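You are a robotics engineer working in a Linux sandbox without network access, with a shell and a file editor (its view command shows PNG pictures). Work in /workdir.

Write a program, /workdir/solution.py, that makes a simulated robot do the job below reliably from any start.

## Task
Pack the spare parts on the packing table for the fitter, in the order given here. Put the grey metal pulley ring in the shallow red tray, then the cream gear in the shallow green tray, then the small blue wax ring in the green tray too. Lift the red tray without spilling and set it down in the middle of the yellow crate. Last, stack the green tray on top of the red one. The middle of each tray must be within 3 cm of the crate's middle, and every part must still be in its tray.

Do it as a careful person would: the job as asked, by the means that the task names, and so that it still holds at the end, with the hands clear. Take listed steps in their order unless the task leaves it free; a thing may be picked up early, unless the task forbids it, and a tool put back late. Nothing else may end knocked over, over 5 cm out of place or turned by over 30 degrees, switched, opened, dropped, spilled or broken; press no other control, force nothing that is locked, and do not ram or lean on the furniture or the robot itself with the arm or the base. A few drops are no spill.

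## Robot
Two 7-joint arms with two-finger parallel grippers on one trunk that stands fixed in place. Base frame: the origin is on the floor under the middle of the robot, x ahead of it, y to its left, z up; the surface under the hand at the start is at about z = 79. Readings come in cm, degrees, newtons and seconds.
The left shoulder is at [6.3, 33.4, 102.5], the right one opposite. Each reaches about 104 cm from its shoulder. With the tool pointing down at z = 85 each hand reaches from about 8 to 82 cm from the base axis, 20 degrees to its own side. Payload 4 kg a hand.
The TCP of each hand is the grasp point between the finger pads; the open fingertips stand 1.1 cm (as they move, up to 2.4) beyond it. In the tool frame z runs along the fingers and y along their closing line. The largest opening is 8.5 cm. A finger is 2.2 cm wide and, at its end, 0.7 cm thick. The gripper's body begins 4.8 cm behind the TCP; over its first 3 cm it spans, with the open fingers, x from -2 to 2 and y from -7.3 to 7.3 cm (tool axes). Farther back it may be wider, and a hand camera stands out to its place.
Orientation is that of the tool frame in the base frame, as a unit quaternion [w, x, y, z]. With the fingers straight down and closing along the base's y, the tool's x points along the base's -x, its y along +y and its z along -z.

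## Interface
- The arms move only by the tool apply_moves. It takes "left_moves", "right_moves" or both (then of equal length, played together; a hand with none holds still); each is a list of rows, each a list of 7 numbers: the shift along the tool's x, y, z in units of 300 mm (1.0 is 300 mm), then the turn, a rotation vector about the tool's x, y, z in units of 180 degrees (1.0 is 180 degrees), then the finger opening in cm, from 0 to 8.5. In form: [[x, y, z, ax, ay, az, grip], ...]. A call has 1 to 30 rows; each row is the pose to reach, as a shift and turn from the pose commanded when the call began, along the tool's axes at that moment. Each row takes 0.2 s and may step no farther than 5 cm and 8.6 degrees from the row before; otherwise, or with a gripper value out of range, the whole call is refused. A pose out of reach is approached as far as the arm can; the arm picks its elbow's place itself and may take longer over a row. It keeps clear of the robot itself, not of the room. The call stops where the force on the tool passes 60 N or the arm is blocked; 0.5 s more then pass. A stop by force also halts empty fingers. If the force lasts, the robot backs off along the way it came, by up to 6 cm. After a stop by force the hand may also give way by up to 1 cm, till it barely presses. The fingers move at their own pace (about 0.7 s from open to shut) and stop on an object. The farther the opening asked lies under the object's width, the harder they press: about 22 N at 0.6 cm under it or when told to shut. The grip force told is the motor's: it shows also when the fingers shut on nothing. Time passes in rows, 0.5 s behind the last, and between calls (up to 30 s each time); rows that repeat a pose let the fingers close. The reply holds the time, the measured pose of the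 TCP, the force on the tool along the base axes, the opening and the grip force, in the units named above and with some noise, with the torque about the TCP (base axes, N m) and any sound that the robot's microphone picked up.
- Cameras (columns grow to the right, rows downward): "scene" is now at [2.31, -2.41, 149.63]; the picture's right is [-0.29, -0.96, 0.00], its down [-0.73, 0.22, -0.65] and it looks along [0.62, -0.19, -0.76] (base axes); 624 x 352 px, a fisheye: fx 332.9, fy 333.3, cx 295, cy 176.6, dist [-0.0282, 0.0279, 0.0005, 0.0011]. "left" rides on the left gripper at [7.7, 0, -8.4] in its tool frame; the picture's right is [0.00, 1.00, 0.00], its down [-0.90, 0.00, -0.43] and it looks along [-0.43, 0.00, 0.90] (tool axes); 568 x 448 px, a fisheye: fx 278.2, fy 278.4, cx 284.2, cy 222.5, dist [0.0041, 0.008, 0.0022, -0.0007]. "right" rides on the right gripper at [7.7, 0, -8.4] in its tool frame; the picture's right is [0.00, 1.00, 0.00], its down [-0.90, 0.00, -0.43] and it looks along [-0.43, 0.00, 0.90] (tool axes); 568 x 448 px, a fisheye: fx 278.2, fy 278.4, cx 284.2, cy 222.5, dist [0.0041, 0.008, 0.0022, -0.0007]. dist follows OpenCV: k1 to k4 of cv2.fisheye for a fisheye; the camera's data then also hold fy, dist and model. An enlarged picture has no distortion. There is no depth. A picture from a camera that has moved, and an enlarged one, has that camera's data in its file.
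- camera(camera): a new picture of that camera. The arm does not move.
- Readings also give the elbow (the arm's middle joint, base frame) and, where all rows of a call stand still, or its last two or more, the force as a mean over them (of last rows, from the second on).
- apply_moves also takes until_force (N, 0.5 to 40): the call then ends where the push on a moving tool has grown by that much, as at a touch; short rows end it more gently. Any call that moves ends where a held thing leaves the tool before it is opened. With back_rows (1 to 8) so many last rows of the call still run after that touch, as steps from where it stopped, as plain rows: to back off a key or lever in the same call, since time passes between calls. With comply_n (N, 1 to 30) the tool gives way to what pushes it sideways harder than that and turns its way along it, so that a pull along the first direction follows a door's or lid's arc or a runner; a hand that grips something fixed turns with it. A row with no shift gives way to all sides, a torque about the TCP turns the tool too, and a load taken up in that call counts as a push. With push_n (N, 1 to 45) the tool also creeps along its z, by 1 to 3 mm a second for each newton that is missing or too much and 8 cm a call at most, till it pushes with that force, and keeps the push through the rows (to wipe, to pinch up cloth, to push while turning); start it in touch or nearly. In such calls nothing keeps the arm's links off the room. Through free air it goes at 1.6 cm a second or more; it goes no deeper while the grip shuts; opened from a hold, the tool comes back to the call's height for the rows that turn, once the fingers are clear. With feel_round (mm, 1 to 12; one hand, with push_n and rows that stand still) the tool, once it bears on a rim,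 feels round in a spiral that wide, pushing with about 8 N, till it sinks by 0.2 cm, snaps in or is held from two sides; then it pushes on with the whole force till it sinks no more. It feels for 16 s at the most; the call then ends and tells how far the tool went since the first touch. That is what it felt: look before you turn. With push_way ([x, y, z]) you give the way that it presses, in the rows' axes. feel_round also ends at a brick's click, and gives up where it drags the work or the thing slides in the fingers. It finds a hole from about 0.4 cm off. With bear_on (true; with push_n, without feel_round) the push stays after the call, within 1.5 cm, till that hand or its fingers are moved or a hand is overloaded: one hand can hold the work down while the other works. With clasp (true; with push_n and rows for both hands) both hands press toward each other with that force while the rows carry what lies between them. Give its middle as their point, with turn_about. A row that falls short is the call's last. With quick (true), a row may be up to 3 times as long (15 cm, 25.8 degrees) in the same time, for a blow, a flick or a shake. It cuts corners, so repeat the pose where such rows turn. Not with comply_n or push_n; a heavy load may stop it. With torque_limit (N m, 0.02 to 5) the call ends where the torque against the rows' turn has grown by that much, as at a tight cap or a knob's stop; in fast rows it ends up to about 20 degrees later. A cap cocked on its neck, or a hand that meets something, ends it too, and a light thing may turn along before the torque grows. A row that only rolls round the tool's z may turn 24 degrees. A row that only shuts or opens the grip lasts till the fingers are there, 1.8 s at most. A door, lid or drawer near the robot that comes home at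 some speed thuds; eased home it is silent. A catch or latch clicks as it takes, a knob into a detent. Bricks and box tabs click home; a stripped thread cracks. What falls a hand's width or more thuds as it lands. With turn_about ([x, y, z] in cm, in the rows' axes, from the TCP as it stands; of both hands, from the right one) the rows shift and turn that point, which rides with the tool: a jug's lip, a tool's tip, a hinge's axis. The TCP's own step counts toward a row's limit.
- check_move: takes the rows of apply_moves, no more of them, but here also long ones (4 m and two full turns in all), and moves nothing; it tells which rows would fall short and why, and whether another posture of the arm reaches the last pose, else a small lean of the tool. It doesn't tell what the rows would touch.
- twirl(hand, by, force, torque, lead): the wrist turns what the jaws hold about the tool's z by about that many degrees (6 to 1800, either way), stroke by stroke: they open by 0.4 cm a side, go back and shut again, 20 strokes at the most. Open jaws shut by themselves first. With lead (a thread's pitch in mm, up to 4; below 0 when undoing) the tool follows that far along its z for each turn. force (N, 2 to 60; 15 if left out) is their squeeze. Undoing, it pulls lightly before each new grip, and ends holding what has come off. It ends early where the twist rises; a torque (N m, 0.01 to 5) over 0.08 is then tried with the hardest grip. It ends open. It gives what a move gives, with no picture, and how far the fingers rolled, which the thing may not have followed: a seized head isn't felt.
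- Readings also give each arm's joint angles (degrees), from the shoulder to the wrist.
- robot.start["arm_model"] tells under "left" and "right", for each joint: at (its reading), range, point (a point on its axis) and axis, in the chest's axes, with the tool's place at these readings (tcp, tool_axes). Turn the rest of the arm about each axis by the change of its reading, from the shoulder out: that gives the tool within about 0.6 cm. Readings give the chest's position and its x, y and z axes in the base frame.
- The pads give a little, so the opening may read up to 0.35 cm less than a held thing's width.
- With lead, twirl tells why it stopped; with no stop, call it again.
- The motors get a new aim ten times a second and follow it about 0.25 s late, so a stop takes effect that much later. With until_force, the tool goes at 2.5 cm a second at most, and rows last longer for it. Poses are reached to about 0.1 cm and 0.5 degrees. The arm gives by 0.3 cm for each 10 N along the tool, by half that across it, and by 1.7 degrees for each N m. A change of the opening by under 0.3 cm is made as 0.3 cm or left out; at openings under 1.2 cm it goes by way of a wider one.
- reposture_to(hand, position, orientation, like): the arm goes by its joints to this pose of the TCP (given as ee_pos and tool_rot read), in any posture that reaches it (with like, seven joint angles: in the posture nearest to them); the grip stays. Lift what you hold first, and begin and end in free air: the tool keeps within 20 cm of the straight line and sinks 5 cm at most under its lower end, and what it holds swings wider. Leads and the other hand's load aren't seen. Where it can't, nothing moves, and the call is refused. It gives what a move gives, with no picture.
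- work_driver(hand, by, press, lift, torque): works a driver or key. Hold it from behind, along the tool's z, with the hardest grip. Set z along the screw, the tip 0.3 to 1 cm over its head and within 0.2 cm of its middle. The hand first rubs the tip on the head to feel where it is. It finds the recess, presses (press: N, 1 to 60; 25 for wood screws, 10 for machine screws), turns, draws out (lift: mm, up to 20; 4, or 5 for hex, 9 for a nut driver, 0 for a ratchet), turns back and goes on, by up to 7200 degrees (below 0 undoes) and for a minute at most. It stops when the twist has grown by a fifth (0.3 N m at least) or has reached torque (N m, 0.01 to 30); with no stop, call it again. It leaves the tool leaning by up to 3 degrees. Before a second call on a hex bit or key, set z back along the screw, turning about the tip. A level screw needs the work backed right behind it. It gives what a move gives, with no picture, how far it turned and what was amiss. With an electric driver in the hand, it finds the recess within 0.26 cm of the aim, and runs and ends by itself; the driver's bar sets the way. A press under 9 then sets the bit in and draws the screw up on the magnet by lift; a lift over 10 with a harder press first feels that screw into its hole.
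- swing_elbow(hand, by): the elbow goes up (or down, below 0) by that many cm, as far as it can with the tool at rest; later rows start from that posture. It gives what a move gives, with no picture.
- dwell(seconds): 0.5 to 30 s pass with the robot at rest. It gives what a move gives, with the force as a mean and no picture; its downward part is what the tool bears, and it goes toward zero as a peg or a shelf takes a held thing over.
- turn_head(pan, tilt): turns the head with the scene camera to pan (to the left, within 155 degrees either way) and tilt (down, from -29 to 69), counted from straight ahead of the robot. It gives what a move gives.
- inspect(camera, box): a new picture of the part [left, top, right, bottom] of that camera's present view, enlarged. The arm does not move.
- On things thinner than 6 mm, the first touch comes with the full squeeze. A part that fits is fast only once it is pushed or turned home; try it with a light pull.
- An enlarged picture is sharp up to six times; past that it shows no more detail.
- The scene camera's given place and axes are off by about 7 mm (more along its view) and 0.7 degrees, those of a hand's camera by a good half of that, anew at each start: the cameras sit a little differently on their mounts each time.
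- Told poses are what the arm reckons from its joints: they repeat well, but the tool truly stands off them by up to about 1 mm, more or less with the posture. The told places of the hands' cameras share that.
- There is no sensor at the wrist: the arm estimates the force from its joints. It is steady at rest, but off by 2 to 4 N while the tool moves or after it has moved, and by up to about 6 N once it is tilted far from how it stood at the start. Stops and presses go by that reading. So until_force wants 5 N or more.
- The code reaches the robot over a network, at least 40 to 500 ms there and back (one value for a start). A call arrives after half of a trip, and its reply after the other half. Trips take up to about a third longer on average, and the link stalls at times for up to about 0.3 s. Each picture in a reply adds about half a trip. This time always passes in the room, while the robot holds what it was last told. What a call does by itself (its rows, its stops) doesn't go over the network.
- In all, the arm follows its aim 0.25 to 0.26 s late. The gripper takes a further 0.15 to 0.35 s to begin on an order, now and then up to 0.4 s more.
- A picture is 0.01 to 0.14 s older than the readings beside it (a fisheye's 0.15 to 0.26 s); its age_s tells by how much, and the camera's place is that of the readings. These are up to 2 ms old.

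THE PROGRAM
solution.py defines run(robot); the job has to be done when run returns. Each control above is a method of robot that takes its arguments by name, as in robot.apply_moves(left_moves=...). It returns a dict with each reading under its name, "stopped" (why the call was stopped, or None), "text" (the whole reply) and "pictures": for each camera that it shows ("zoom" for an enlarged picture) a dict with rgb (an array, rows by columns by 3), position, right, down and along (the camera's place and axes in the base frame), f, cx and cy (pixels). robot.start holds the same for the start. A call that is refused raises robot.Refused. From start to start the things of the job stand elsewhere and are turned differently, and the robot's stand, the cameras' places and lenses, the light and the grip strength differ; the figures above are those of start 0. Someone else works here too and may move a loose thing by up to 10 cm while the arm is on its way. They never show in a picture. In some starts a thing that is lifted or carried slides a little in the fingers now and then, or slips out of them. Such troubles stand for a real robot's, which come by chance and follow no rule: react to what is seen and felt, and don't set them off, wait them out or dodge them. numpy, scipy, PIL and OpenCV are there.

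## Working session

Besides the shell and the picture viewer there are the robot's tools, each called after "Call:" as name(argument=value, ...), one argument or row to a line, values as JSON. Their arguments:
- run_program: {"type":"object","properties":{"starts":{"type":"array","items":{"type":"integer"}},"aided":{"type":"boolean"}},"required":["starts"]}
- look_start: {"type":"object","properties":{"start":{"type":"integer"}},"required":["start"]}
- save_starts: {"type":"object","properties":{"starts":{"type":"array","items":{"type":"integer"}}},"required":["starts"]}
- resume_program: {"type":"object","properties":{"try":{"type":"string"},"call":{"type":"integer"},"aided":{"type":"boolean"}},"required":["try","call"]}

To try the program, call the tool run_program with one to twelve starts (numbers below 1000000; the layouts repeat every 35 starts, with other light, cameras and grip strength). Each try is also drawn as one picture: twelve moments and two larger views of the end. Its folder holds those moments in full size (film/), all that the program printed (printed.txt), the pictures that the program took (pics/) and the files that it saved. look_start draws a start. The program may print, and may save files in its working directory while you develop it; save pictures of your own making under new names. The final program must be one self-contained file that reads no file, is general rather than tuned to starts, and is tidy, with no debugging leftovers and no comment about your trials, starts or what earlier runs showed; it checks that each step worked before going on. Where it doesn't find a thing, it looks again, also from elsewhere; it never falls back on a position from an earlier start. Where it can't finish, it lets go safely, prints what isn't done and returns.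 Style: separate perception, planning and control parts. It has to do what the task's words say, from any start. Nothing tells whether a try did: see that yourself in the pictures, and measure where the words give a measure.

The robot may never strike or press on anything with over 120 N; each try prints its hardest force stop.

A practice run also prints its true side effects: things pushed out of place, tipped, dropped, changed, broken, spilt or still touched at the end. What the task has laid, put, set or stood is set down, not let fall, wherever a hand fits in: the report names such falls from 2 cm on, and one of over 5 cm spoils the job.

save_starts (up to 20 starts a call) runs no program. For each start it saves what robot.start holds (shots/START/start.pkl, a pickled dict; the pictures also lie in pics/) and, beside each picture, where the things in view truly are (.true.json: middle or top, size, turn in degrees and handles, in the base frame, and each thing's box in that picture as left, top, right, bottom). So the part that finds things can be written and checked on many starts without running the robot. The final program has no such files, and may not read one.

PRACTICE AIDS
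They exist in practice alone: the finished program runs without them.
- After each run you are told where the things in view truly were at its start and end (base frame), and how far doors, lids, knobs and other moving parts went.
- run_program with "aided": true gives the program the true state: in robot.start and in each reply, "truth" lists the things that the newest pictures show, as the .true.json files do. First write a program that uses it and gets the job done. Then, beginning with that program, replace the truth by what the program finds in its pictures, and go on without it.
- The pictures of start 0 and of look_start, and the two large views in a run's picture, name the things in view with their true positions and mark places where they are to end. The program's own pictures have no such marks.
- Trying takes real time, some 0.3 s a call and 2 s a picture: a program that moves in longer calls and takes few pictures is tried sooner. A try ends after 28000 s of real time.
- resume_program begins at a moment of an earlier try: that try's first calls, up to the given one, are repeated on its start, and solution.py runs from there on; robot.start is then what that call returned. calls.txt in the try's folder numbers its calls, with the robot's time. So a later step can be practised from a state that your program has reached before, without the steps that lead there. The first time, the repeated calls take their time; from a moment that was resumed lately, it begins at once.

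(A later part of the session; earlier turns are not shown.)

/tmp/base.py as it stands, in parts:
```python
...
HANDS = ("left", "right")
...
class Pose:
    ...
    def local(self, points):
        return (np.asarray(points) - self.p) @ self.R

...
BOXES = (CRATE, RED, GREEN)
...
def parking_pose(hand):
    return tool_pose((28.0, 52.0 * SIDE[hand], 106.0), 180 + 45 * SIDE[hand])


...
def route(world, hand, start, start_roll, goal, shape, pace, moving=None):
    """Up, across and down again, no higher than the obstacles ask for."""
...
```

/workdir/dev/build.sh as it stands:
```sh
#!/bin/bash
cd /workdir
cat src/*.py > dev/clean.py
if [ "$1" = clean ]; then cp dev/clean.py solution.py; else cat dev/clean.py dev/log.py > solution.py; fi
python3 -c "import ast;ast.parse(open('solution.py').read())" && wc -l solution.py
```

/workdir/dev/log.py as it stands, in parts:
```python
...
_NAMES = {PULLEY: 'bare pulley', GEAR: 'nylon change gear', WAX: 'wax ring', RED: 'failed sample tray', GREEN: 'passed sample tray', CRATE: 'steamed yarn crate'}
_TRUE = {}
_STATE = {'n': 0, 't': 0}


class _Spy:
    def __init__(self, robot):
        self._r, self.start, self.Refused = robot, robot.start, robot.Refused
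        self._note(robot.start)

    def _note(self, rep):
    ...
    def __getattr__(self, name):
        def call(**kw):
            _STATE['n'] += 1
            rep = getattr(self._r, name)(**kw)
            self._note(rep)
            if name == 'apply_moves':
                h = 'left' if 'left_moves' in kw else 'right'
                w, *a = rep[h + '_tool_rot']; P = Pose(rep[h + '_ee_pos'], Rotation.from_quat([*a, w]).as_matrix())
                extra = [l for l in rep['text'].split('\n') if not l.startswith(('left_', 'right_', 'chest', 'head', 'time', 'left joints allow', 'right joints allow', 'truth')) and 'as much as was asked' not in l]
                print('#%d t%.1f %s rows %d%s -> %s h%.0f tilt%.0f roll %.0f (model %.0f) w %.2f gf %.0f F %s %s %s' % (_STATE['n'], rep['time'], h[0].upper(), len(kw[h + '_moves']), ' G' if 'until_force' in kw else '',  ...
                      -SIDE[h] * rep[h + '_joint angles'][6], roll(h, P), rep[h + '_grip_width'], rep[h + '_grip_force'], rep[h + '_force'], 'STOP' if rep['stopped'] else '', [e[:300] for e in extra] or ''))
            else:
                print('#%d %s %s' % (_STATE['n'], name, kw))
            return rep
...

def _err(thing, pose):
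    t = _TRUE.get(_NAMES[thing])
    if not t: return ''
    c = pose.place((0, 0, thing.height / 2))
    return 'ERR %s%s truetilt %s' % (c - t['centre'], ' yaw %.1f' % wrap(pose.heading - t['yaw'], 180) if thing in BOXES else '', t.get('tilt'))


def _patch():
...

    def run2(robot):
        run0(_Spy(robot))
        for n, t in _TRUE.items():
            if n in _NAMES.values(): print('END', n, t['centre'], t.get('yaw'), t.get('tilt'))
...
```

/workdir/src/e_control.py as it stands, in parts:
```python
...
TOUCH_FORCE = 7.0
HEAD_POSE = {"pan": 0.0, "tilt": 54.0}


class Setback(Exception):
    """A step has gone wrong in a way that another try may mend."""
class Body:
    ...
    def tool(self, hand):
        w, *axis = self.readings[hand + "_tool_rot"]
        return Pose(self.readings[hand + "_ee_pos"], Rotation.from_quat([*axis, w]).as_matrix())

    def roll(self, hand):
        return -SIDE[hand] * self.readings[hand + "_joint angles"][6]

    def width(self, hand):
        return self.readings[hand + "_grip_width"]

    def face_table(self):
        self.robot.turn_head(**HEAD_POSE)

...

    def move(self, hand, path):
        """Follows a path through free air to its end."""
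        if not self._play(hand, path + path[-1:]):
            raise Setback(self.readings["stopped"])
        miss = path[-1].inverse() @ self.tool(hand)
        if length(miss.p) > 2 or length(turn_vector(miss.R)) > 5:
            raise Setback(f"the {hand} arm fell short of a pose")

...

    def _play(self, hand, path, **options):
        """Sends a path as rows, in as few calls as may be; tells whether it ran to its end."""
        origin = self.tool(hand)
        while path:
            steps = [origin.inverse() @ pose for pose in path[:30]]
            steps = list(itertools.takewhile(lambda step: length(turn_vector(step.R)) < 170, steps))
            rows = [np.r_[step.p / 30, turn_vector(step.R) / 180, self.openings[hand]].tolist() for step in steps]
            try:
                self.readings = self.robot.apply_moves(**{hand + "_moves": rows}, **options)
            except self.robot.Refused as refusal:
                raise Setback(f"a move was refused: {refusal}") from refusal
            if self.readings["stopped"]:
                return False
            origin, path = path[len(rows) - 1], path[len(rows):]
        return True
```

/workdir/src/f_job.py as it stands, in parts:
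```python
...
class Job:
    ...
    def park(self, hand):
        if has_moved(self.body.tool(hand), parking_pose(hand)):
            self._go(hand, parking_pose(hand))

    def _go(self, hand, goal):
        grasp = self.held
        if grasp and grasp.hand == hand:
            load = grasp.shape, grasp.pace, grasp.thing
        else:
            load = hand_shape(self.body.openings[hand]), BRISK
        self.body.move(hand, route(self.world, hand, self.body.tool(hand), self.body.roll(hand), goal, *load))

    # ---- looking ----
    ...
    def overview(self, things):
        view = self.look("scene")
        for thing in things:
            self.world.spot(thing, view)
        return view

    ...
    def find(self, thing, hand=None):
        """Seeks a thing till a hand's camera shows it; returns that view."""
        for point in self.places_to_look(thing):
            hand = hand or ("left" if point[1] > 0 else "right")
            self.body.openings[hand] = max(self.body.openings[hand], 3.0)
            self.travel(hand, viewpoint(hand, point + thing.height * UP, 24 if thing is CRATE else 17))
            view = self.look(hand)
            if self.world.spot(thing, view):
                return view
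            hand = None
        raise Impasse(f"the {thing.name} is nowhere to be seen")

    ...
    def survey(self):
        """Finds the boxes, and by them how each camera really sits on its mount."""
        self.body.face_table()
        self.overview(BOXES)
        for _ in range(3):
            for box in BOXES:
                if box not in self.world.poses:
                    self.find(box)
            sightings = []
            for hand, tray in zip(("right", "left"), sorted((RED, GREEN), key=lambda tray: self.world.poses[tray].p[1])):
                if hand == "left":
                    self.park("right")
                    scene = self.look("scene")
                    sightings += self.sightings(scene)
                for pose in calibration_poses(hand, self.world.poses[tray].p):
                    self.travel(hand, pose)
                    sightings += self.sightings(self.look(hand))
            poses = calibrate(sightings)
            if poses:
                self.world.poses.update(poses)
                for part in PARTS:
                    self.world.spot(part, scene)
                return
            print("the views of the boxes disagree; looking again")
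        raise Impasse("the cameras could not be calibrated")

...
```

```bash
cd /workdir && grep -o "^check {.\{0,400\}" runs/010_start25/printed.txt | head -2; python3 - <<'EOF'
import re
p='/workdir/src/e_control.py'; s=open(p).read()
s=s.replace('''HEAD_POSE = {"pan": 0.0, "tilt": 54.0}
''','''HEAD_POSE = {"pan": 0.0, "tilt": 54.0}
PARKED_JOINTS = [-41.0, -2.0, 0.0, 106.0, 0.0, 76.0, -4.0]   # either arm at its parking pose, elbow up
''')
s=s.replace('''    def width(self, hand):
''','''    def twist(self, hand):
        """How far the upper arm has wound up, as it does by and by when the arm picks its own postures."""
        return abs(self.readings[hand + "_joint angles"][2])

    def unwind(self, hand):
        """Gives a parked arm its plain posture back."""
        try:
            self.readings = self.robot.reposture_to(hand=hand, position=self.readings[hand + "_ee_pos"],
                                                    orientation=self.readings[hand + "_tool_rot"], like=PARKED_JOINTS)
        except self.robot.Refused as refusal:
            print(f"the {hand} arm keeps its posture: {refusal}")

    def width(self, hand):
''')
s=s.replace('''    def move(self, hand, path):
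        """Follows a path through free air to its end."""
        if not self._play(hand, path + path[-1:]):
            raise Setback(self.readings["stopped"])
''','''    def move(self, hand, path, rows=30):
        """Follows a path through free air to its end."""
        if not self._play(hand, path + path[-1:], rows):
            raise Setback(self.readings["stopped"])
''')
s=s.replace("def _play(self, hand, path, **options):","def _play(self, hand, path, most=30, **options):").replace("path[:30]]","path[:most]]")
open(p,'w').write(s)
p='/workdir/src/f_job.py'; s=open(p).read()
s=s.replace('''            self._go(hand, parking_pose(hand))

''','''            self._go(hand, parking_pose(hand))
        if self.body.twist(hand) > 12:
            self.body.unwind(hand)

''')
s=s.replace('''        self.body.move(hand, route(self.world, hand, self.body.tool(hand), self.body.roll(hand), goal, *load))
''','''        self.body.move(hand, route(self.world, hand, self.body.tool(hand), self.body.roll(hand), goal, *load), 5 if grasp and grasp.thing in BOXES else 30)
''')
s=s.replace('''            self.body.openings[hand] = max(self.body.openings[hand], 3.0)
''','''            self.body.openings[hand] = max(self.body.openings[hand], 3.0)
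            if self.body.twist(hand) > 35:
                self.park(hand)
''')
s=s.replace('''        self.body.face_table()
        self.overview(BOXES)
''','''        self.body.face_table()
        self.overview(BOXES)
        for hand in HANDS:
            self.park(hand)
''')
open(p,'w').write(s)

p='/workdir/dev/log.py'; s=open(p).read()
s=s.replace("_TRUE = {}\n","""_TRUE = {}
_print = print
_LOG = []
def log(*a):
    if not _LOG: _LOG.append(open('dev.txt', 'w'))
    _print(*a, file=_LOG[0], flush=True)
def print(*a):
    _print(*a); log('!!', *a)
""")
s=re.sub(r"(?<![_\w])print\((?!\*a)","log(",s)
s=s.replace("if name == 'apply_moves':\n                h = 'left' if 'left_moves' in kw else 'right'","if name in ('apply_moves', 'reposture_to'):\n                h = kw.get('hand') or ('left' if 'left_moves' in kw else 'right')")
s=s.replace("len(kw[h + '_moves'])","len(kw.get(h + '_moves', ()))")
s=s.replace("[e[:300] for e in extra] or ''))","[e[:300] for e in extra] or ''), 'q', np.round(rep[h + '_joint angles']).astype(int), _held(h, P))")
s=s.replace("def _err(thing, pose):","""def _held(h, P):
    g = _STATE['job'].held if 'job' in _STATE else None
    t = g and g.hand == h and _TRUE.get(_NAMES[g.thing])
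    return 'HELD %s tilt %s' % (P.local(t['centre']), t.get('tilt')) if t else ''


def _err(thing, pose):""")
s=s.replace("    def run2(robot):","""    jinit = Job.__init__

    def jinit2(self, robot):
        jinit(self, robot); _STATE['job'] = self
    Job.__init__ = jinit2

    def run2(robot):""")
open(p,'w').write(s)
EOF
dev/build.sh; sed -n 1,50p dev/log.py; nproc
```

```text
check {'stopped': None, 'text': 'right hand would fall short: row 4, 5 (row 4: joint 1 at its end (1 is at the shoulder); short by 3.7 cm and 0.0 degrees; another posture of the arm reaches the last pose)', 'right hand would fall short': 'row 4, 5 (row 4: joint 1 at its end (1 is at the shoulder); short by 3.7 cm and 0.0 degrees; another posture of the arm reaches the last pose)', 'truth': [{'name': 'bar
1374 solution.py


# ======================= development logging =======================
import time as _time, pickle as _pickle
np.set_printoptions(precision=2, suppress=True, linewidth=200)
_NAMES = {PULLEY: 'bare pulley', GEAR: 'nylon change gear', WAX: 'wax ring', RED: 'failed sample tray', GREEN: 'passed sample tray', CRATE: 'steamed yarn crate'}
_TRUE = {}
_print = print
_LOG = []
def log(*a):
    if not _LOG: _LOG.append(open('dev.txt', 'w'))
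    _print(*a, file=_LOG[0], flush=True)
def print(*a):
    _print(*a); log('!!', *a)
_STATE = {'n': 0, 't': 0}


class _Spy:
    def __init__(self, robot):
        self._r, self.start, self.Refused = robot, robot.start, robot.Refused
        self._note(robot.start)

    def _note(self, rep):
        t = rep.get('truth') or []
        if isinstance(t, dict): t = t['things']
        _STATE['t'] = rep.get('time')
        for x in t:
            if 'centre' in x: _TRUE[x['name']] = x

    def __getattr__(self, name):
        def call(**kw):
            _STATE['n'] += 1
            rep = getattr(self._r, name)(**kw)
            self._note(rep)
            if name in ('apply_moves', 'reposture_to'):
                h = kw.get('hand') or ('left' if 'left_moves' in kw else 'right')
                w, *a = rep[h + '_tool_rot']; P = Pose(rep[h + '_ee_pos'], Rotation.from_quat([*a, w]).as_matrix())
                extra = [l for l in rep['text'].split('\n') if not l.startswith(('left_', 'right_', 'chest', 'head', 'time', 'left joints allow', 'right joints allow', 'truth')) and 'as much as was asked' not in l]
                log('#%d t%.1f %s rows %d%s -> %s h%.0f tilt%.0f roll %.0f (model %.0f) w %.2f gf %.0f F %s %s %s' % (_STATE['n'], rep['time'], h[0].upper(), len(kw.get(h + '_moves', ())), ' G' if 'until_force' in kw else '', P.p, P.heading, P.tilt,
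                      -SIDE[h] * rep[h + '_joint angles'][6], roll(h, P), rep[h + '_grip_width'], rep[h + '_grip_force'], rep[h + '_force'], 'STOP' if rep['stopped'] else '', [e[:300] for e in extra] or ''), 'q', np.round(rep[h + '_joint angles']).astype(int), _held(h, P))
            else:
                log('#%d %s %s' % (_STATE['n'], name, kw))
            return rep
        return call


def _held(h, P):
    g = _STATE['job'].held if 'job' in _STATE else None
    t = g and g.hand == h and _TRUE.get(_NAMES[g.thing])
    return 'HELD %s tilt %s' % (P.local(t['centre']), t.get('tilt')) if t else ''
2
```

Call:
run_program(
  starts=[1,2,3,4,5,6,7,9,10,11,25,31],
  aided=true,
)

```text
start 1: the program ran to its end; ended at 264 s after 111 calls; force stops 0; side effects: none; picture: runs/011_start1/film.png
truly, at the start (base frame, cm): bare pulley middle [51.8, 28.9, 80.0], turned -133.0 degrees; failed sample tray top [51.1, 53.0, 79.4], turned -90.0 degrees; nylon change gear middle [50.9, -37.0, 80.1], turned -152.0 degrees; passed sample tray top [57.2, -58.5, 79.4], turned -90.0 degrees; wax ring middle [58.3, -37.7, 79.8], turned 88.0 degrees; failed sample tray middle [51.1, 53.0, 80.7], turned -90.0 degrees; steamed yarn crate top [62.0, -6.0, 79.4], turned 167.0 degrees; passed sample tray middle [57.2, -58.5, 80.7], turned -90.0 degrees; steamed yarn crate middle [62.0, -6.0, 84.0], turned 167.0 degrees
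truly, at the end (base frame, cm): bare pulley middle [62.2, -6.3, 80.8], turned 150.0 degrees; failed sample tray top [62.2, -6.1, 79.8], turned 167.0 degrees; nylon change gear middle [64.8, -6.3, 84.4], turned -105.0 degrees; passed sample tray top [62.3, -6.1, 83.3], turned -12.0 degrees; wax ring middle [69.8, -7.6, 84.1], turned -150.0 degrees; failed sample tray middle [62.2, -6.1, 81.1], turned 167.0 degrees; steamed yarn crate top [62.0, -6.0, 79.4], turned 167.0 degrees; passed sample tray middle [62.3, -6.1, 84.6], turned -12.0 degrees

start 2: the program ran to its end; ended at 248 s after 126 calls; force stops 0; side effects: none; picture: runs/011_start2/film.png
truly, at the start (base frame, cm): bare pulley middle [52.4, 33.8, 80.0], turned -6.0 degrees; failed sample tray top [61.0, 55.3, 79.4], turned -90.0 degrees; nylon change gear middle [52.4, -43.9, 80.1], turned 108.0 degrees; passed sample tray top [68.0, -48.5, 79.4], turned -90.0 degrees; wax ring middle [40.0, -38.3, 79.8], turned -29.0 degrees; failed sample tray middle [61.0, 55.3, 80.7], turned -90.0 degrees; steamed yarn crate top [49.2, -2.5, 79.4], turned 86.0 degrees; passed sample tray middle [68.0, -48.5, 80.7], turned -90.0 degrees; steamed yarn crate middle [49.2, -2.5, 84.0], turned 86.0 degrees
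truly, at the end (base frame, cm): bare pulley middle [49.6, -2.4, 80.8], turned -76.0 degrees; failed sample tray top [49.3, -2.4, 79.8], turned -94.0 degrees; nylon change gear middle [49.2, -5.4, 84.4], turned 88.0 degrees; passed sample tray top [49.4, -2.4, 83.3], turned -95.0 degrees; wax ring middle [49.7, 1.5, 84.1], turned -64.0 degrees; failed sample tray middle [49.3, -2.4, 81.1], turned -94.0 degrees; steamed yarn crate top [49.2, -2.5, 79.4], turned 86.0 degrees; passed sample tray middle [49.4, -2.4, 84.6], turned -95.0 degrees
pulley ring: stopped in row 11 (left hand): the held thing left the tool; the commanded pose is now the measured one
pulley ring: stopped in row 7 (left hand): the held thing left the tool; the commanded pose is now the measured one

start 3: the program ran to its end; ended at 269 s after 110 calls; force stops 0; side effects: none; picture: runs/011_start3/film.png
truly, at the start (base frame, cm): bare pulley middle [71.9, 33.6, 80.0], turned 130.0 degrees; failed sample tray top [28.6, 54.5, 79.4], turned -90.0 degrees; nylon change gear middle [71.4, -18.3, 80.1], turned 120.0 degrees; passed sample tray top [38.1, -26.4, 79.4], turned -90.0 degrees; wax ring middle [53.4, -19.1, 79.8], turned 35.0 degrees; failed sample tray middle [28.6, 54.5, 80.7], turned -90.0 degrees; steamed yarn crate top [39.7, 9.1, 79.4], turned -167.0 degrees; passed sample tray middle [38.1, -26.4, 80.7], turned -90.0 degrees; steamed yarn crate middle [39.7, 9.1, 84.0], turned -167.0 degrees
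truly, at the end (base frame, cm): bare pulley middle [39.7, 9.3, 80.8], turned 98.0 degrees; failed sample tray top [39.8, 9.4, 79.8], turned -168.0 degrees; nylon change gear middle [36.7, 8.8, 84.4], turned -33.0 degrees; passed sample tray top [39.6, 9.3, 83.3], turned 12.0 degrees; wax ring middle [43.5, 10.4, 84.1], turned 168.0 degrees; failed sample tray middle [39.8, 9.4, 81.1], turned -168.0 degrees; steamed yarn crate top [39.7, 9.1, 79.4], turned -167.0 degrees; passed sample tray middle [39.6, 9.3, 84.6], turned 12.0 degrees; cartridge fuse middle [63.0, 56.9, 79.5], turned -90.0 degrees

start 4: the program ran to its end; ended at 218 s after 113 calls; force stops 0; side effects: none; picture: runs/011_start4/film.png
truly, at the start (base frame, cm): bare pulley middle [90.0, 26.0, 80.0], turned -58.0 degrees; failed sample tray top [43.7, 60.8, 79.4], turned -90.0 degrees; nylon change gear middle [52.7, -47.0, 80.1], turned -24.0 degrees; passed sample tray top [39.3, -52.0, 79.4], turned -90.0 degrees; wax ring middle [49.4, -19.0, 79.8], turned -151.0 degrees; failed sample tray middle [43.7, 60.8, 80.7], turned -90.0 degrees; steamed yarn crate top [48.8, 15.6, 79.4], turned -163.0 degrees; passed sample tray middle [39.3, -52.0, 80.7], turned -90.0 degrees
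truly, at the end (base frame, cm): bare pulley middle [49.1, 15.9, 80.8], turned -134.0 degrees; failed sample tray top [49.0, 16.0, 79.8], turned -163.0 degrees; nylon change gear middle [52.0, 16.9, 84.4], turned 50.0 degrees; passed sample tray top [49.1, 16.0, 83.3], turned 17.0 degrees; wax ring middle [45.4, 14.9, 84.1], turned -105.0 degrees; failed sample tray middle [49.0, 16.0, 81.1], turned -163.0 degrees; steamed yarn crate top [48.8, 15.6, 79.4], turned -163.0 degrees; passed sample tray middle [49.1, 16.0, 84.6], turned 17.0 degrees

start 5: the program ran to its end; ended at 121 s after 53 calls; force stops 0; side effects: none; picture: runs/011_start5/film.png
truly, at the start (base frame, cm): bare pulley middle [85.6, 28.8, 80.0], turned 35.0 degrees; failed sample tray top [47.1, 43.7, 79.4], turned -90.0 degrees; nylon change gear middle [87.0, -40.3, 80.1], turned -66.0 degrees; passed sample tray top [55.9, -64.0, 79.4], turned -90.0 degrees; wax ring middle [59.3, -45.9, 79.8], turned -180.0 degrees; failed sample tray middle [47.1, 43.7, 80.7], turned -90.0 degrees; steamed yarn crate top [48.1, -12.7, 79.4], turned 10.0 degrees; passed sample tray middle [55.9, -64.0, 80.7], turned -90.0 degrees; steamed yarn crate middle [48.1, -12.7, 84.0], turned 10.0 degrees; cartridge fuse middle [73.0, 35.7, 79.5], turned -90.0 degrees
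truly, at the end (base frame, cm): bare pulley middle [85.6, 28.8, 80.0], turned 35.0 degrees; failed sample tray top [47.1, 43.7, 79.4], turned -90.0 degrees; nylon change gear middle [87.0, -40.3, 80.1], turned -66.0 degrees; passed sample tray top [55.9, -64.0, 79.4], turned -90.0 degrees; wax ring middle [59.3, -45.9, 79.8], turned -180.0 degrees; failed sample tray middle [47.1, 43.7, 80.7], turned -90.0 degrees; steamed yarn crate top [48.1, -12.7, 79.4], turned 10.0 degrees; passed sample tray middle [55.9, -64.0, 80.7], turned -90.0 degrees
the views of the boxes disagree; looking again
the views of the boxes disagree; looking again
the views of the boxes disagree; looking again
Stopping: the cameras could not be calibrated
Not done: the pulley ring is not in its place at the red tray
Not done: the gear is not in its place at the green tray
Not done: the wax ring is not in its place at the green tray
Not done: the red tray is not in its place at the yellow crate
Not done: the green tray is not in its place at the red tray

start 6: the program ran to its end; ended at 239 s after 105 calls; force stops 0; side effects: none; picture: runs/011_start6/film.png
truly, at the start (base frame, cm): bare pulley middle [73.5, 30.0, 80.0], turned 101.0 degrees; failed sample tray top [52.2, 42.3, 79.4], turned -90.0 degrees; nylon change gear middle [69.4, -48.4, 80.1], turned 33.0 degrees; passed sample tray top [50.8, -49.5, 79.4], turned -90.0 degrees; wax ring middle [26.0, -36.6, 79.8], turned -54.0 degrees; failed sample tray middle [52.2, 42.3, 80.7], turned -90.0 degrees; steamed yarn crate top [53.0, -9.1, 79.4], turned -5.0 degrees; passed sample tray middle [50.8, -49.5, 80.7], turned -90.0 degrees; steamed yarn crate middle [53.0, -9.1, 84.0], turned -5.0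 degrees; cartridge fuse middle [63.0, 41.2, 79.5], turned -90.0 degrees
truly, at the end (base frame, cm): bare pulley middle [53.0, -9.4, 80.8], turned -84.0 degrees; failed sample tray top [53.0, -9.2, 79.8], turned 175.0 degrees; nylon change gear middle [56.3, -9.4, 84.4], turned 163.0 degrees; passed sample tray top [53.1, -9.2, 83.3], turned -5.0 degrees; wax ring middle [49.3, -8.9, 84.1], turned -28.0 degrees; failed sample tray middle [53.0, -9.2, 81.1], turned 175.0 degrees; steamed yarn crate top [53.0, -9.1, 79.4], turned -5.0 degrees; passed sample tray middle [53.1, -9.2, 84.6], turned -5.0 degrees

start 7: the program ran to its end; ended at 288 s after 128 calls; force stops 0; side effects: none; picture: runs/011_start7/film.png
truly, at the start (base frame, cm): bare pulley middle [86.2, 30.5, 80.0], turned -132.0 degrees; failed sample tray top [33.8, 53.7, 79.4], turned -90.0 degrees; nylon change gear middle [45.1, -19.3, 80.1], turned -120.0 degrees; passed sample tray top [63.1, -39.4, 79.4], turned -90.0 degrees; wax ring middle [30.1, -5.1, 79.8], turned 42.0 degrees; failed sample tray middle [33.8, 53.7, 80.7], turned -90.0 degrees; steamed yarn crate top [54.9, 19.9, 79.4], turned 10.0 degrees; passed sample tray middle [63.1, -39.4, 80.7], turned -90.0 degrees; steamed yarn crate middle [54.9, 19.9, 84.0], turned 10.0 degrees
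truly, at the end (base frame, cm): bare pulley middle [55.2, 19.7, 80.8], turned 149.0 degrees; failed sample tray top [55.2, 19.8, 79.8], turned -170.0 degrees; nylon change gear middle [52.3, 19.2, 84.4], turned -63.0 degrees; passed sample tray top [55.3, 19.7, 83.3], turned 10.0 degrees; wax ring middle [59.1, 20.4, 84.1], turned 83.0 degrees; failed sample tray middle [55.2, 19.8, 81.1], turned -170.0 degrees; steamed yarn crate top [54.9, 19.9, 79.4], turned 10.0 degrees; passed sample tray middle [55.3, 19.7, 84.6], turned 10.0 degrees
gear: it is no longer where it was

start 9: the program ran to its end; ended at 212 s after 106 calls; force stops 0; side effects: none; picture: runs/011_start9/film.png
truly, at the start (base frame, cm): bare pulley middle [79.2, 34.0, 80.0], turned -33.0 degrees; failed sample tray top [51.7, 60.5, 79.4], turned -90.0 degrees; nylon change gear middle [61.3, -28.2, 80.1], turned 78.0 degrees; passed sample tray top [40.2, -33.7, 79.4], turned -90.0 degrees; wax ring middle [41.3, -18.6, 79.8], turned 133.0 degrees; failed sample tray middle [51.7, 60.5, 80.7], turned -90.0 degrees; steamed yarn crate top [44.1, 11.9, 79.4], turned 12.0 degrees; passed sample tray middle [40.2, -33.7, 80.7], turned -90.0 degrees; steamed yarn crate middle [44.1, 11.9, 84.0], turned 12.0 degrees
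truly, at the end (base frame, cm): bare pulley middle [44.5, 11.9, 80.8], turned -83.0 degrees; failed sample tray top [44.3, 12.0, 79.8], turned -168.0 degrees; nylon change gear middle [47.1, 12.7, 84.4], turned 165.0 degrees; passed sample tray top [44.2, 12.0, 83.3], turned 12.0 degrees; wax ring middle [40.3, 11.2, 84.1], turned -140.0 degrees; failed sample tray middle [44.3, 12.0, 81.1], turned -168.0 degrees; steamed yarn crate top [44.1, 11.9, 79.4], turned 11.0 degrees; passed sample tray middle [44.2, 12.0, 84.6], turned 12.0 degrees; cartridge fuse middle [63.0, 52.5, 79.5], turned -90.0 degrees

start 10: the program ran to its end; ended at 126 s after 53 calls; force stops 0; side effects: none; picture: runs/011_start10/film.png
truly, at the start (base frame, cm): bare pulley middle [60.2, 60.6, 80.0], turned 69.0 degrees; failed sample tray top [29.6, 46.5, 79.4], turned -90.0 degrees; nylon change gear middle [59.0, -37.7, 80.1], turned -106.0 degrees; passed sample tray top [42.2, -36.1, 79.4], turned -90.0 degrees; wax ring middle [31.0, -21.8, 79.8], turned 89.0 degrees; failed sample tray middle [29.6, 46.5, 80.7], turned -90.0 degrees; steamed yarn crate top [42.9, 15.3, 79.4], turned 179.0 degrees; passed sample tray middle [42.2, -36.1, 80.7], turned -90.0 degrees; steamed yarn crate middle [42.9, 15.3, 84.0], turned 179.0 degrees; cartridge fuse middle [63.0, 50.0, 79.5], turned -90.0 degrees; rust yarn ball middle [82.9, 8.5, 83.9]
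truly, at the end (base frame, cm): bare pulley middle [60.2, 60.6, 80.0], turned 69.0 degrees; failed sample tray top [29.6, 46.5, 79.4], turned -90.0 degrees; nylon change gear middle [59.0, -37.7, 80.1], turned -106.0 degrees; passed sample tray top [42.2, -36.1, 79.4], turned -90.0 degrees; wax ring middle [31.0, -21.8, 79.8], turned 89.0 degrees; failed sample tray middle [29.6, 46.5, 80.7], turned -90.0 degrees; steamed yarn crate top [42.9, 15.3, 79.4], turned 179.0 degrees; passed sample tray middle [42.2, -36.1, 80.7], turned -90.0 degrees
the views of the boxes disagree; looking again
the views of the boxes disagree; looking again
the views of the boxes disagree; looking again
Stopping: the cameras could not be calibrated
Not done: the pulley ring is not in its place at the red tray
Not done: the gear is not in its place at the green tray
Not done: the wax ring is not in its place at the green tray
Not done: the red tray is not in its place at the yellow crate
Not done: the green tray is not in its place at the red tray

start 11: the program ran to its end; ended at 226 s after 109 calls; force stops 0; side effects: none; picture: runs/011_start11/film.png
truly, at the start (base frame, cm): bare pulley middle [79.3, 34.5, 80.0], turned -143.0 degrees; failed sample tray top [53.2, 31.9, 79.4], turned -90.0 degrees; nylon change gear middle [63.6, -51.2, 80.1], turned -159.0 degrees; passed sample tray top [33.3, -50.3, 79.4], turned -90.0 degrees; wax ring middle [32.7, -13.3, 79.8], turned 124.0 degrees; failed sample tray middle [53.2, 31.9, 80.7], turned -90.0 degrees; steamed yarn crate top [58.8, -4.3, 79.4], turned -99.0 degrees; passed sample tray middle [33.3, -50.3, 80.7], turned -90.0 degrees; steamed yarn crate middle [58.8, -4.3, 84.0], turned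 -99.0 degrees
truly, at the end (base frame, cm): bare pulley middle [59.0, -4.6, 80.8], turned -152.0 degrees; failed sample tray top [59.0, -4.5, 79.8], turned -99.0 degrees; nylon change gear middle [58.5, -7.7, 84.4], turned 163.0 degrees; passed sample tray top [58.9, -4.6, 83.3], turned -99.0 degrees; wax ring middle [59.6, -0.9, 84.1], turned -21.0 degrees; failed sample tray middle [59.0, -4.5, 81.1], turned -99.0 degrees; steamed yarn crate top [58.8, -4.3, 79.4], turned -99.0 degrees; passed sample tray middle [58.9, -4.6, 84.6], turned -99.0 degrees

start 25: the program ran to its end; ended at 235 s after 116 calls; force stops 0; side effects: none; picture: runs/011_start25/film.png
truly, at the start (base frame, cm): bare pulley middle [90.9, 27.9, 80.0], turned 167.0 degrees; failed sample tray top [28.1, 47.1, 79.4], turned -90.0 degrees; nylon change gear middle [80.8, -32.4, 80.1], turned -83.0 degrees; passed sample tray top [58.4, -45.4, 79.4], turned -90.0 degrees; wax ring middle [35.3, -20.9, 79.8], turned -94.0 degrees; failed sample tray middle [28.1, 47.1, 80.7], turned -90.0 degrees; steamed yarn crate top [43.7, 5.9, 79.4], turned 91.0 degrees; passed sample tray middle [58.4, -45.4, 80.7], turned -90.0 degrees; cartridge fuse middle [70.8, 42.0, 79.5], turned -90.0 degrees; steamed yarn crate middle [43.7, 5.9, 84.0], turned 91.0 degrees; rust yarn ball middle [83.1, 53.9, 83.9]
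truly, at the end (base frame, cm): bare pulley middle [43.5, 5.8, 80.8], turned -60.0 degrees; failed sample tray top [43.6, 5.7, 79.8], turned -89.0 degrees; nylon change gear middle [43.5, 8.9, 84.4], turned -111.0 degrees; passed sample tray top [43.6, 5.9, 83.3], turned -89.0 degrees; wax ring middle [43.6, 1.8, 84.1], turned -123.0 degrees; failed sample tray middle [43.6, 5.7, 81.1], turned -89.0 degrees; steamed yarn crate top [43.7, 5.9, 79.4], turned 91.0 degrees; passed sample tray middle [43.6, 5.9, 84.6], turned -89.0 degrees
pulley ring: it is no longer where it was

start 31: the program ran to its end; ended at 281 s after 124 calls; force stops 0; side effects: none; picture: runs/011_start31/film.png
truly, at the start (base frame, cm): bare pulley middle [87.9, 35.1, 80.0], turned 168.0 degrees; failed sample tray top [38.0, 42.7, 79.4], turned -90.0 degrees; nylon change gear middle [39.6, -35.6, 80.1], turned 14.0 degrees; passed sample tray top [52.4, -36.3, 79.4], turned -90.0 degrees; wax ring middle [29.7, -32.2, 79.8], turned -149.0 degrees; failed sample tray middle [38.0, 42.7, 80.7], turned -90.0 degrees; steamed yarn crate top [49.6, 2.9, 79.4], turned 25.0 degrees; passed sample tray middle [52.4, -36.3, 80.7], turned -90.0 degrees; cartridge fuse middle [63.0, 48.1, 79.5], turned -90.0 degrees; steamed yarn crate middle [49.6, 2.9, 84.0], turned 25.0 degrees
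truly, at the end (base frame, cm): bare pulley middle [49.6, 2.7, 80.8], turned 43.0 degrees; failed sample tray top [49.6, 2.8, 79.8], turned -155.0 degrees; nylon change gear middle [52.4, 4.0, 84.4], turned 83.0 degrees; passed sample tray top [49.7, 2.7, 83.3], turned 25.0 degrees; wax ring middle [46.0, 1.1, 84.1], turned -123.0 degrees; failed sample tray middle [49.6, 2.8, 81.1], turned -155.0 degrees; steamed yarn crate top [49.6, 2.9, 79.4], turned 25.0 degrees; passed sample tray middle [49.7, 2.7, 84.6], turned 25.0 degrees; cartridge fuse middle [63.0, 48.1, 79.5], turned -90.0 degrees
gear: it is no longer where it was
```

```bash
cd /workdir; for s in 5 10; do echo "== $s"; grep -E 'sight|calibrate|mount|spot' runs/011_start$s/dev.txt | head -28 | cut -c1-200; done
```

```text
== 5
       sight yellow crate by scene score 0.66 seen [ 0 29 16 20] range 58 ERR [-15.99  15.88  20.49] yaw 89.6 truetilt 0
     spot yellow crate by scene: [32.11  3.18 99.49] h99.6 tilt0.0 ERR [-15.99  15.88  20.49] yaw 89.6 truetilt 0  cpu 0.1
       sight red tray by scene score 1.00 seen [17 16 23 22] range 94 ERR [0.77 1.39 1.55] yaw -0.0 truetilt 0
     spot red tray by scene: [47.87 45.09 80.5 ] h90.0 tilt0.0 ERR [0.77 1.39 1.55] yaw -0.0 truetilt 0  cpu 0.0
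       sight green tray by scene score 0.97 seen [15  0  8 16] range 110 ERR [ 1.82 -0.77  0.31] yaw -0.1 truetilt 0
     spot green tray by scene: [ 57.72 -64.77  79.26] h89.9 tilt0.0 ERR [ 1.82 -0.77  0.31] yaw -0.1 truetilt 0  cpu 0.0
       sight green tray by right score 1.00 seen [16 12 21 22] range 30 ERR [-0.05  0.1  -0.6 ] yaw -0.3 truetilt 0
       sight yellow crate by right score 0.73 seen [27 12 22 20] range 68 ERR [ 0.1   0.42 -0.83] yaw -0.2 truetilt 0
       sight red tray by right score 1.00 seen [ 6 11  8 15] range 120 ERR [ 0.48  1.36 -0.95] yaw -1.1 truetilt 0
       sight green tray by right score 1.00 seen [16 17 22 23] range 39 ERR [ 0.01 -0.   -0.65] yaw -0.3 truetilt 0
       sight green tray by right score 1.00 seen [16 17 22 22] range 30 ERR [-0.05 -0.14 -0.55] yaw -0.2 truetilt 0
       sight yellow crate by scene score 0.66 seen [ 0 29 16 20] range 58 ERR [-15.99  15.88  20.48] yaw 89.6 truetilt 0
       sight red tray by scene score 1.00 seen [17 16 23 22] range 94 ERR [0.79 1.4  1.53] yaw -0.1 truetilt 0
       sight green tray by scene score 0.98 seen [15 14 23 22] range 109 ERR [ 1.32 -0.34  0.83] yaw -0.2 truetilt 0
       sight red tray by left score 1.00 seen [14 15 21 22] range 30 ERR [-0.09  0.27  0.81] yaw 0.3 truetilt 0
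       sight yellow crate by left score 1.00 seen [10 13 30 13] range 73 ERR [-0.12 -0.5   0.64] yaw 0.2 truetilt 0
       sight red tray by left score 1.00 seen [16 16 21 22] range 39 ERR [0.31 0.18 0.67] yaw 0.3 truetilt 0
       sight red tray by left score 0.99 seen [16 12 21 18] range 30 ERR [ 0.41 -0.11  0.84] yaw 0.3 truetilt 0
     calibrate FAILED cpu 1.1
       mount right [0. 0. 0. 0. 0. 0.]
       mount scene [0. 0. 0. 0. 0. 0.]
       mount left [0. 0. 0. 0. 0. 0.]
       sight green tray by right score 1.00 seen [16  9 22 22] range 31 ERR [-0.1   0.12 -0.57] yaw -0.3 truetilt 0
       sight yellow crate by right score 0.68 seen [25 10 22 20] range 69 ERR [ 0.07  0.43 -0.81] yaw -0.3 truetilt 0
       sight red tray by right score 1.00 seen [15 11  9 17] range 119 ERR [ 0.45  0.29 -0.64] yaw -0.6 truetilt 0
       sight green tray by right score 1.00 seen [17 15 22 22] range 39 ERR [-0.01  0.03 -0.66] yaw -0.3 truetilt 0
       sight green tray by right score 1.00 seen [16 16 23 22] range 31 ERR [-0.06 -0.1  -0.58] yaw -0.2 truetilt 0
       sight yellow crate by scene score 0.66 seen [ 0 29 16 20] range 58 ERR [-16.    15.88  20.48] yaw 89.6 truetilt 0
== 10
       sight yellow crate by scene score 0.96 seen [29 23 42 43] range 81 ERR [-1.05  1.2   1.32] yaw 0.5 truetilt 0
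     spot yellow crate by scene: [41.85 16.5  80.32] h-0.5 tilt0.0 ERR [-1.05  1.2   1.32] yaw 0.5 truetilt 0  cpu 0.1
       sight red tray by scene score 1.00 seen [ 6 16 10 23] range 87 ERR [-0.89  1.23  1.81] yaw -0.2 truetilt 0
     spot red tray by scene: [28.71 47.73 80.76] h89.8 tilt0.0 ERR [-0.89  1.23  1.81] yaw -0.2 truetilt 0  cpu 0.0
       sight green tray by scene score 1.00 seen [16 16 22 22] range 88 ERR [-0.36  1.18  0.09] yaw -0.4 truetilt 0
     spot green tray by scene: [ 41.84 -34.92  79.04] h89.6 tilt0.0 ERR [-0.36  1.18  0.09] yaw -0.4 truetilt 0  cpu 0.0
       sight yellow crate by right score 0.82 seen [10  0  5 23] range 59 ERR [-0.    0.9  -0.44] yaw 0.5 truetilt 0
       sight green tray by right score 1.00 seen [17 10 21 18] range 29 ERR [0.03 0.34 0.16] yaw -0.0 truetilt 0
       sight yellow crate by right score 0.93 seen [ 3 25  5 32] range 67 ERR [-1.6   1.84 -1.35] yaw 0.8 truetilt 0
       sight green tray by right score 1.00 seen [16 17 21 21] range 38 ERR [-0.08  0.21  0.06] yaw 0.0 truetilt 0
       sight green tray by right score 1.00 seen [12 16 21 20] range 29 ERR [-0.18 -0.03  0.19] yaw 0.1 truetilt 0
       sight yellow crate by scene score 0.97 seen [28 23 42 43] range 81 ERR [-1.09  1.19  1.34] yaw 0.5 truetilt 0
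       sight red tray by scene score 1.00 seen [15 16 19 23] range 87 ERR [-0.92  1.22  1.82] yaw -0.1 truetilt 0
       sight green tray by scene score 1.00 seen [16 16 22 22] range 88 ERR [-0.36  1.18  0.08] yaw -0.3 truetilt 0
       sight yellow crate by left score 0.49 seen [ 8  1 29  0] range 48 ERR [ 0.71 -0.32 -0.29] yaw 0.6 truetilt 0
       sight red tray by left score 1.00 seen [16 16 18 22] range 32 ERR [ 0.32 -0.19 -0.1 ] yaw 0.0 truetilt 0
       sight yellow crate by left score 0.77 seen [ 9  0 31 26] range 54 ERR [ 0.04 -0.63 -0.43] yaw 0.6 truetilt 0
       sight red tray by left score 1.00 seen [16 15 10 23] range 40 ERR [-0.01 -0.41 -0.13] yaw 0.2 truetilt 0
       sight green tray by left score 0.94 seen [14  9 18  2] range 97 ERR [0.15 0.18 0.06] yaw 0.1 truetilt 0
       sight red tray by left score 1.00 seen [17 14 12 19] range 32 ERR [-0.38 -0.21 -0.11] yaw 0.1 truetilt 0
     calibrate FAILED cpu 0.7
       mount left [0. 0. 0. 0. 0. 0.]
       mount right [0. 0. 0. 0. 0. 0.]
       mount scene [0. 0. 0. 0. 0. 0.]
       sight yellow crate by right score 0.80 seen [11  0  5 24] range 59 ERR [-0.16  0.61 -0.21] yaw 0.6 truetilt 0
       sight green tray by right score 1.00 seen [16  9 22 18] range 29 ERR [0.07 0.32 0.19] yaw -0.0 truetilt 0
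       sight yellow crate by right score 0.92 seen [ 4 25  4 32] range 67 ERR [-1.78  2.02 -1.55] yaw 0.8 truetilt 0
       sight green tray by right score 1.00 seen [17 16 21 22] range 38 ERR [-0.11  0.21  0.04] yaw -0.0 truetilt 0
```

```bash
cd /workdir && grep -h 'in hand' runs/011_start*/dev.txt | cut -c1-120; echo; grep -E 'HELD|!!' runs/011_start1/dev.txt | sed -E 's/roll.*\) w/w/' | cut -c1-210 | tail -32
```

```text
     in hand red tray: shift [0.04 0.17 0.39] turn [-2.02  1.54 -0.19] tilt 2.6 ERR [-0.17 -0.09  0.31] yaw -0.3 truetil
     in hand green tray: shift [ 0.01 -0.03  0.52] turn [ 7.81 -0.86  0.34] tilt 8.0 ERR [-0.05  0.12  0.11] yaw -0.0 tr
     in hand red tray: shift [0.02 0.03 0.05] turn [ 1.55 -0.75 -0.25] tilt 2.3 ERR [-0.01 -0.05  0.03] yaw 0.3 truetilt
     in hand green tray: shift [ 0.03 -0.04 -0.05] turn [ 1.27 -0.23 -0.12] tilt 1.6 ERR [0.06 0.05 0.08] yaw -0.2 truet
     in hand red tray: shift [-0.06  0.17  0.54] turn [-1.87 -0.72 -0.07] tilt 2.4 ERR [-0.07 -0.23  0.09] yaw -0.3 true
     in hand green tray: shift [-0.08  0.04  0.45] turn [ 1.96  0.31 -0.2 ] tilt 2.3 ERR [-0.02 -0.    0.19] yaw -0.0 tr
     in hand red tray: shift [ 0.01 -0.07  0.13] turn [ 1.11 -0.7  -0.09] tilt 1.7 ERR [ 0.    0.01 -0.01] yaw 0.4 truet
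     in hand green tray: shift [-0.02  0.11 -0.34] turn [-1.91 -0.16  0.18] tilt 2.3 ERR [-0.02 -0.13  0.27] yaw 0.0 tru
     in hand red tray: shift [ 0.04  0.11 -0.11] turn [-1.45 -0.81 -0.22] tilt 1.5 ERR [-0.15 -0.11  0.61] yaw 0.3 truet
     in hand green tray: shift [ 0.11  0.1  -0.15] turn [-1.34  0.36 -0.06] tilt 1.2 ERR [0.11 0.07 0.17] yaw -0.3 truet
     in hand red tray: shift [-0.03 -0.09 -0.23] turn [ 1.21  0.72 -0.06] tilt 1.4 ERR [ 0.12 -0.05  0.35] yaw 0.1 truet
     in hand green tray: shift [-0.01  0.03 -0.19] turn [ 1.38  0.21 -0.02] tilt 1.3 ERR [-0.06  0.19  0.15] yaw -0.1 tr
     in hand red tray: shift [ 0.06  0.12 -0.3 ] turn [-1.42  1.37 -0.14] tilt 2.3 ERR [-0.12 -0.19  0.3 ] yaw 0.4 truet
     in hand green tray: shift [-0.04 -0.08  0.05] turn [1.58 0.98 0.04] tilt 2.0 ERR [-0.11 -0.07  0.22] yaw -0.1 truet
     in hand red tray: shift [-0.   -0.01 -0.17] turn [-1.95  0.74 -0.05] tilt 2.0 ERR [ 0.03 -0.08  0.17] yaw -0.1 true
     in hand green tray: shift [ 0.04  0.02 -0.07] turn [ 1.28  0.7  -0.17] tilt 1.3 ERR [0.   0.09 0.1 ] yaw -0.1 truet
     in hand red tray: shift [ 0.04  0.1  -0.12] turn [-1.64  1.75 -0.06] tilt 2.5 ERR [-0.08  0.02  0.26] yaw 0.6 truet
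     in hand green tray: shift [ 0.   -0.08  0.  ] turn [ 0.93 -0.33  0.04] tilt 1.0 ERR [-0.01  0.02  0.11] yaw -0.5 tr
     in hand red tray: shift [-0.01  0.04 -0.21] turn [-1.51  0.97  0.03] tilt 2.0 ERR [-0.02 -0.01  0.25] yaw -0.4 true
     in hand green tray: shift [-0.02 -0.02 -0.16] turn [1.44 0.46 0.17] tilt 1.6 ERR [-0.09  0.07  0.17] yaw -0.1 truet

#31 t79.2 L rows 4 -> [51.31 52.99 83.93] h-150 tilt0 w 7.85 gf 22 F [-0.5, -1.6, -3.5]   q [-31  39 -12  93  10  49 -15] HELD [-0.01 -0.01  0.73] tilt 0
#32 t81.9 L rows 9 G -> [51.24 53.02 81.1 ] h-150 tilt0 w 7.85 gf 22 F [-0.6, -0.8, -2.4] STOP  q [-31  41 -11  94  10  45 -14] HELD [ 0.09 -0.04  0.7 ] tilt 0
#42 t104.2 R rows 1 -> [ 50.87 -36.97  81.09] h165 tilt0 w 6.37 gf 24 F [-0.3, -0.4, -1.0]   q [-17  38 -18 103  17  41 -25] HELD [0.04 0.02 0.99] tilt 0
#43 t107.9 R rows 14 -> [ 57.3  -55.43  88.09] h135 tilt0 w 6.37 gf 24 F [0.3, 1.6, -0.6]   q [-30  43 -12  76   9  62 -27] HELD [0.05 0.05 0.99] tilt 1
#45 t110.5 R rows 4 -> [ 57.24 -55.45  84.48] h135 tilt0 w 6.37 gf 24 F [0.5, 1.1, -1.4]   q [-30  45 -11  78   9  58 -28] HELD [0.01 0.06 0.98] tilt 0
#46 t113.4 R rows 9 G -> [ 57.35 -55.49  81.49] h135 tilt0 w 6.37 gf 24 F [0.7, -0.5, -1.4] STOP  q [-29  48 -10  79   9  54 -28] HELD [0.11 0.04 0.99] tilt 0
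#55 t132.4 R rows 1 -> [ 58.28 -37.65  81.59] h-150 tilt0 w 3.92 gf 24 F [-0.4, -0.2, -1.1]   q [-20  46 -26  87  24  52  16] HELD [-0.01  0.05  1.79] tilt 0
#56 t136.6 R rows 16 -> [ 57.19 -62.42  88.5 ] h-105 tilt0 w 3.92 gf 24 F [0.7, 0.7, -0.6]   q [-47  52 -38  66  31  72  85] HELD [0.02 0.01 2.3 ] tilt 0
#58 t139.1 R rows 4 -> [ 57.27 -62.34  84.93] h-105 tilt0 w 3.92 gf 24 F [0.4, -0.3, -1.9]   q [-47  54 -37  69  32  67  85] HELD [-0.08 -0.05  2.23] tilt 0
#59 t141.7 R rows 9 G -> [ 57.29 -62.4   82.44] h-105 tilt0 w 3.92 gf 24 F [0.6, -1.0, 0.2] STOP  q [-47  55 -36  70  32  64  84] HELD [0.   0.01 2.24] tilt 0
#71 t172.6 L rows 1 -> [51.19 42.71 82.25] h-180 tilt0 w 1.19 gf 24 F [-0.1, -1.7, -0.4]   q [-22  38 -15 101  14  44   0] HELD [ -0.03 -10.18   1.53] tilt 0
#72 t174.4 L rows 5 -> [51.13 42.69 92.02] h-180 tilt1 w 1.19 gf 24 F [-0.8, 0.4, -6.6]   q [-24  29 -17  94   9  59   4] HELD [ -0.04 -10.23   2.12] tilt 3
#73 t176.4 L rows 5 -> [51.53 42.27 96.85] h179 tilt0 w 1.19 gf 24 F [-0.3, -0.5, -4.9]   q [-25  27 -20  88  10  67   4] HELD [ -0.07 -10.23   2.05] tilt 2
#74 t178.3 L rows 5 -> [56.02 33.81 96.88] h155 tilt0 w 1.19 gf 24 F [-1.4, -0.7, -5.2]   q [-17  32 -26  81  14  70  15] HELD [ -0.09 -10.14   2.59] tilt 2
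#75 t180.2 L rows 5 -> [58.89 23.44 96.9 ] h129 tilt0 w 1.19 gf 24 F [0.5, 0.9, -3.9]   q [ -6  38 -31  72  19  74  27] HELD [ -0.04 -10.2    2.56] tilt 2
#76 t182.1 L rows 5 -> [59.43 11.8  97.03] h103 tilt0 w 1.19 gf 24 F [-1.7, 0.5, -4.0]   q [  6  44 -35  63  24  80  40] HELD [ -0.11 -10.15   2.66] tilt 2
#77 t184.0 L rows 5 -> [57.69  0.53 97.06] h79 tilt0 w 1.19 gf 24 F [-0.4, -2.5, -6.0]   q [ 17  50 -40  51  30  86  53] HELD [ -0.1  -10.17   2.66] tilt 2
#78 t186.1 L rows 5 -> [57.5  -0.29 96.14] h77 tilt0 w 1.19 gf 24 F [-1.0, -2.5, -3.8]   q [ 18  51 -40  52  30  85  54] HELD [ -0.1  -10.11   2.67] tilt 2
#79 t187.2 L rows 1 -> [57.5  -0.27 96.18] h77 tilt0 w 1.19 gf 24 F [-0.6, -2.2, -3.4]   q [ 18  51 -40  52  30  85  54] HELD [ -0.08 -10.12   2.61] tilt 2
#82 t190.6 L rows 6 -> [52.05 -3.95 96.17] h77 tilt2 w 1.19 gf 24 F [0.3, -0.4, -5.5]   q [ 23  47 -40  60  30  81  46] HELD [ -0.06 -10.2    2.61] tilt 2
#83 t192.9 L rows 7 -> [52.14 -3.89 86.06] h77 tilt3 w 1.22 gf 24 F [0.2, -1.0, -5.2]   q [ 22  52 -37  70  34  67  42] HELD [ -0.08 -10.18   3.08] tilt 2
#84 t195.2 L rows 9 G -> [52.16 -3.96 83.96] h77 tilt2 w 1.22 gf 24 F [-0.4, -0.5, -3.7] STOP  q [ 22  53 -36  71  34  65  41] HELD [ -0.06 -10.16   3.13] tilt 1
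#96 t232.3 R rows 1 -> [ 57.32 -48.17  82.32] h-180 tilt0 w 1.19 gf 23 F [0.1, 0.5, 0.1]   q [-21  44  -8  85   7  51  11] HELD [-0.18 10.22  1.66] tilt 0
#97 t234.2 R rows 5 -> [ 57.26 -48.22  91.34] h-180 tilt0 w 1.48 gf 24 F [0.7, -0.2, -2.9]   q [-22  37  -9  79   6  64  13] HELD [-0.12  9.31  4.98] tilt 19
#98 t236.2 R rows 5 -> [ 57.53 -47.44  95.81] h-178 tilt0 w 1.48 gf 24 F [-0.2, -0.6, -2.9]   q [-21  35  -9  75   6  71  13] HELD [-0.13  9.35  5.03] tilt 18
#99 t238.2 R rows 5 -> [ 59.9  -36.21  95.84] h-156 tilt0 w 1.48 gf 23 F [-0.1, -1.2, -2.6]   q [-12  36 -15  73   9  72  21] HELD [-0.19  9.44  5.05] tilt 17
#100 t240.1 R rows 5 -> [ 59.67 -23.86  95.85] h-132 tilt0 w 1.48 gf 24 F [-0.4, -0.4, -1.2]   q [ -2  38 -22  72  14  73  29] HELD [-0.12  9.41  5.12] tilt 17
#101 t242.0 R rows 5 -> [ 56.6  -11.74  95.91] h-108 tilt0 w 1.33 gf 24 F [-2.0, -1.5, -3.4]   q [  8  39 -28  71  18  74  37] HELD [-0.23  9.95  3.61] tilt 8
#102 t243.5 R rows 3 -> [55.66 -9.43 95.88] h-103 tilt0 w 1.33 gf 24 F [-1.7, -1.3, -2.2]   q [ 10  40 -29  70  18  74  39] HELD [-0.29  9.96  3.55] tilt 8
#105 t247.0 R rows 6 -> [52.26 -3.76 96.32] h-103 tilt8 w 1.33 gf 24 F [0.7, -0.4, -2.5]   q [ 20  35 -27  78  23  66  27] HELD [-0.23  9.93  3.61] tilt 1
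#106 t249.1 R rows 6 -> [52.22 -3.74 89.71] h-103 tilt8 w 1.33 gf 24 F [-0.3, -0.8, -0.9]   q [ 20  38 -25  85  25  56  24] HELD [-0.25  9.97  3.6 ] tilt 0
#107 t251.8 R rows 9 G -> [52.24 -3.75 86.83] h-102 tilt8 w 1.33 gf 24 F [0.1, -0.8, 0.4] STOP  q [ 21  40 -24  87  27  52  23] HELD [-0.24  9.94  3.46] tilt 1
```

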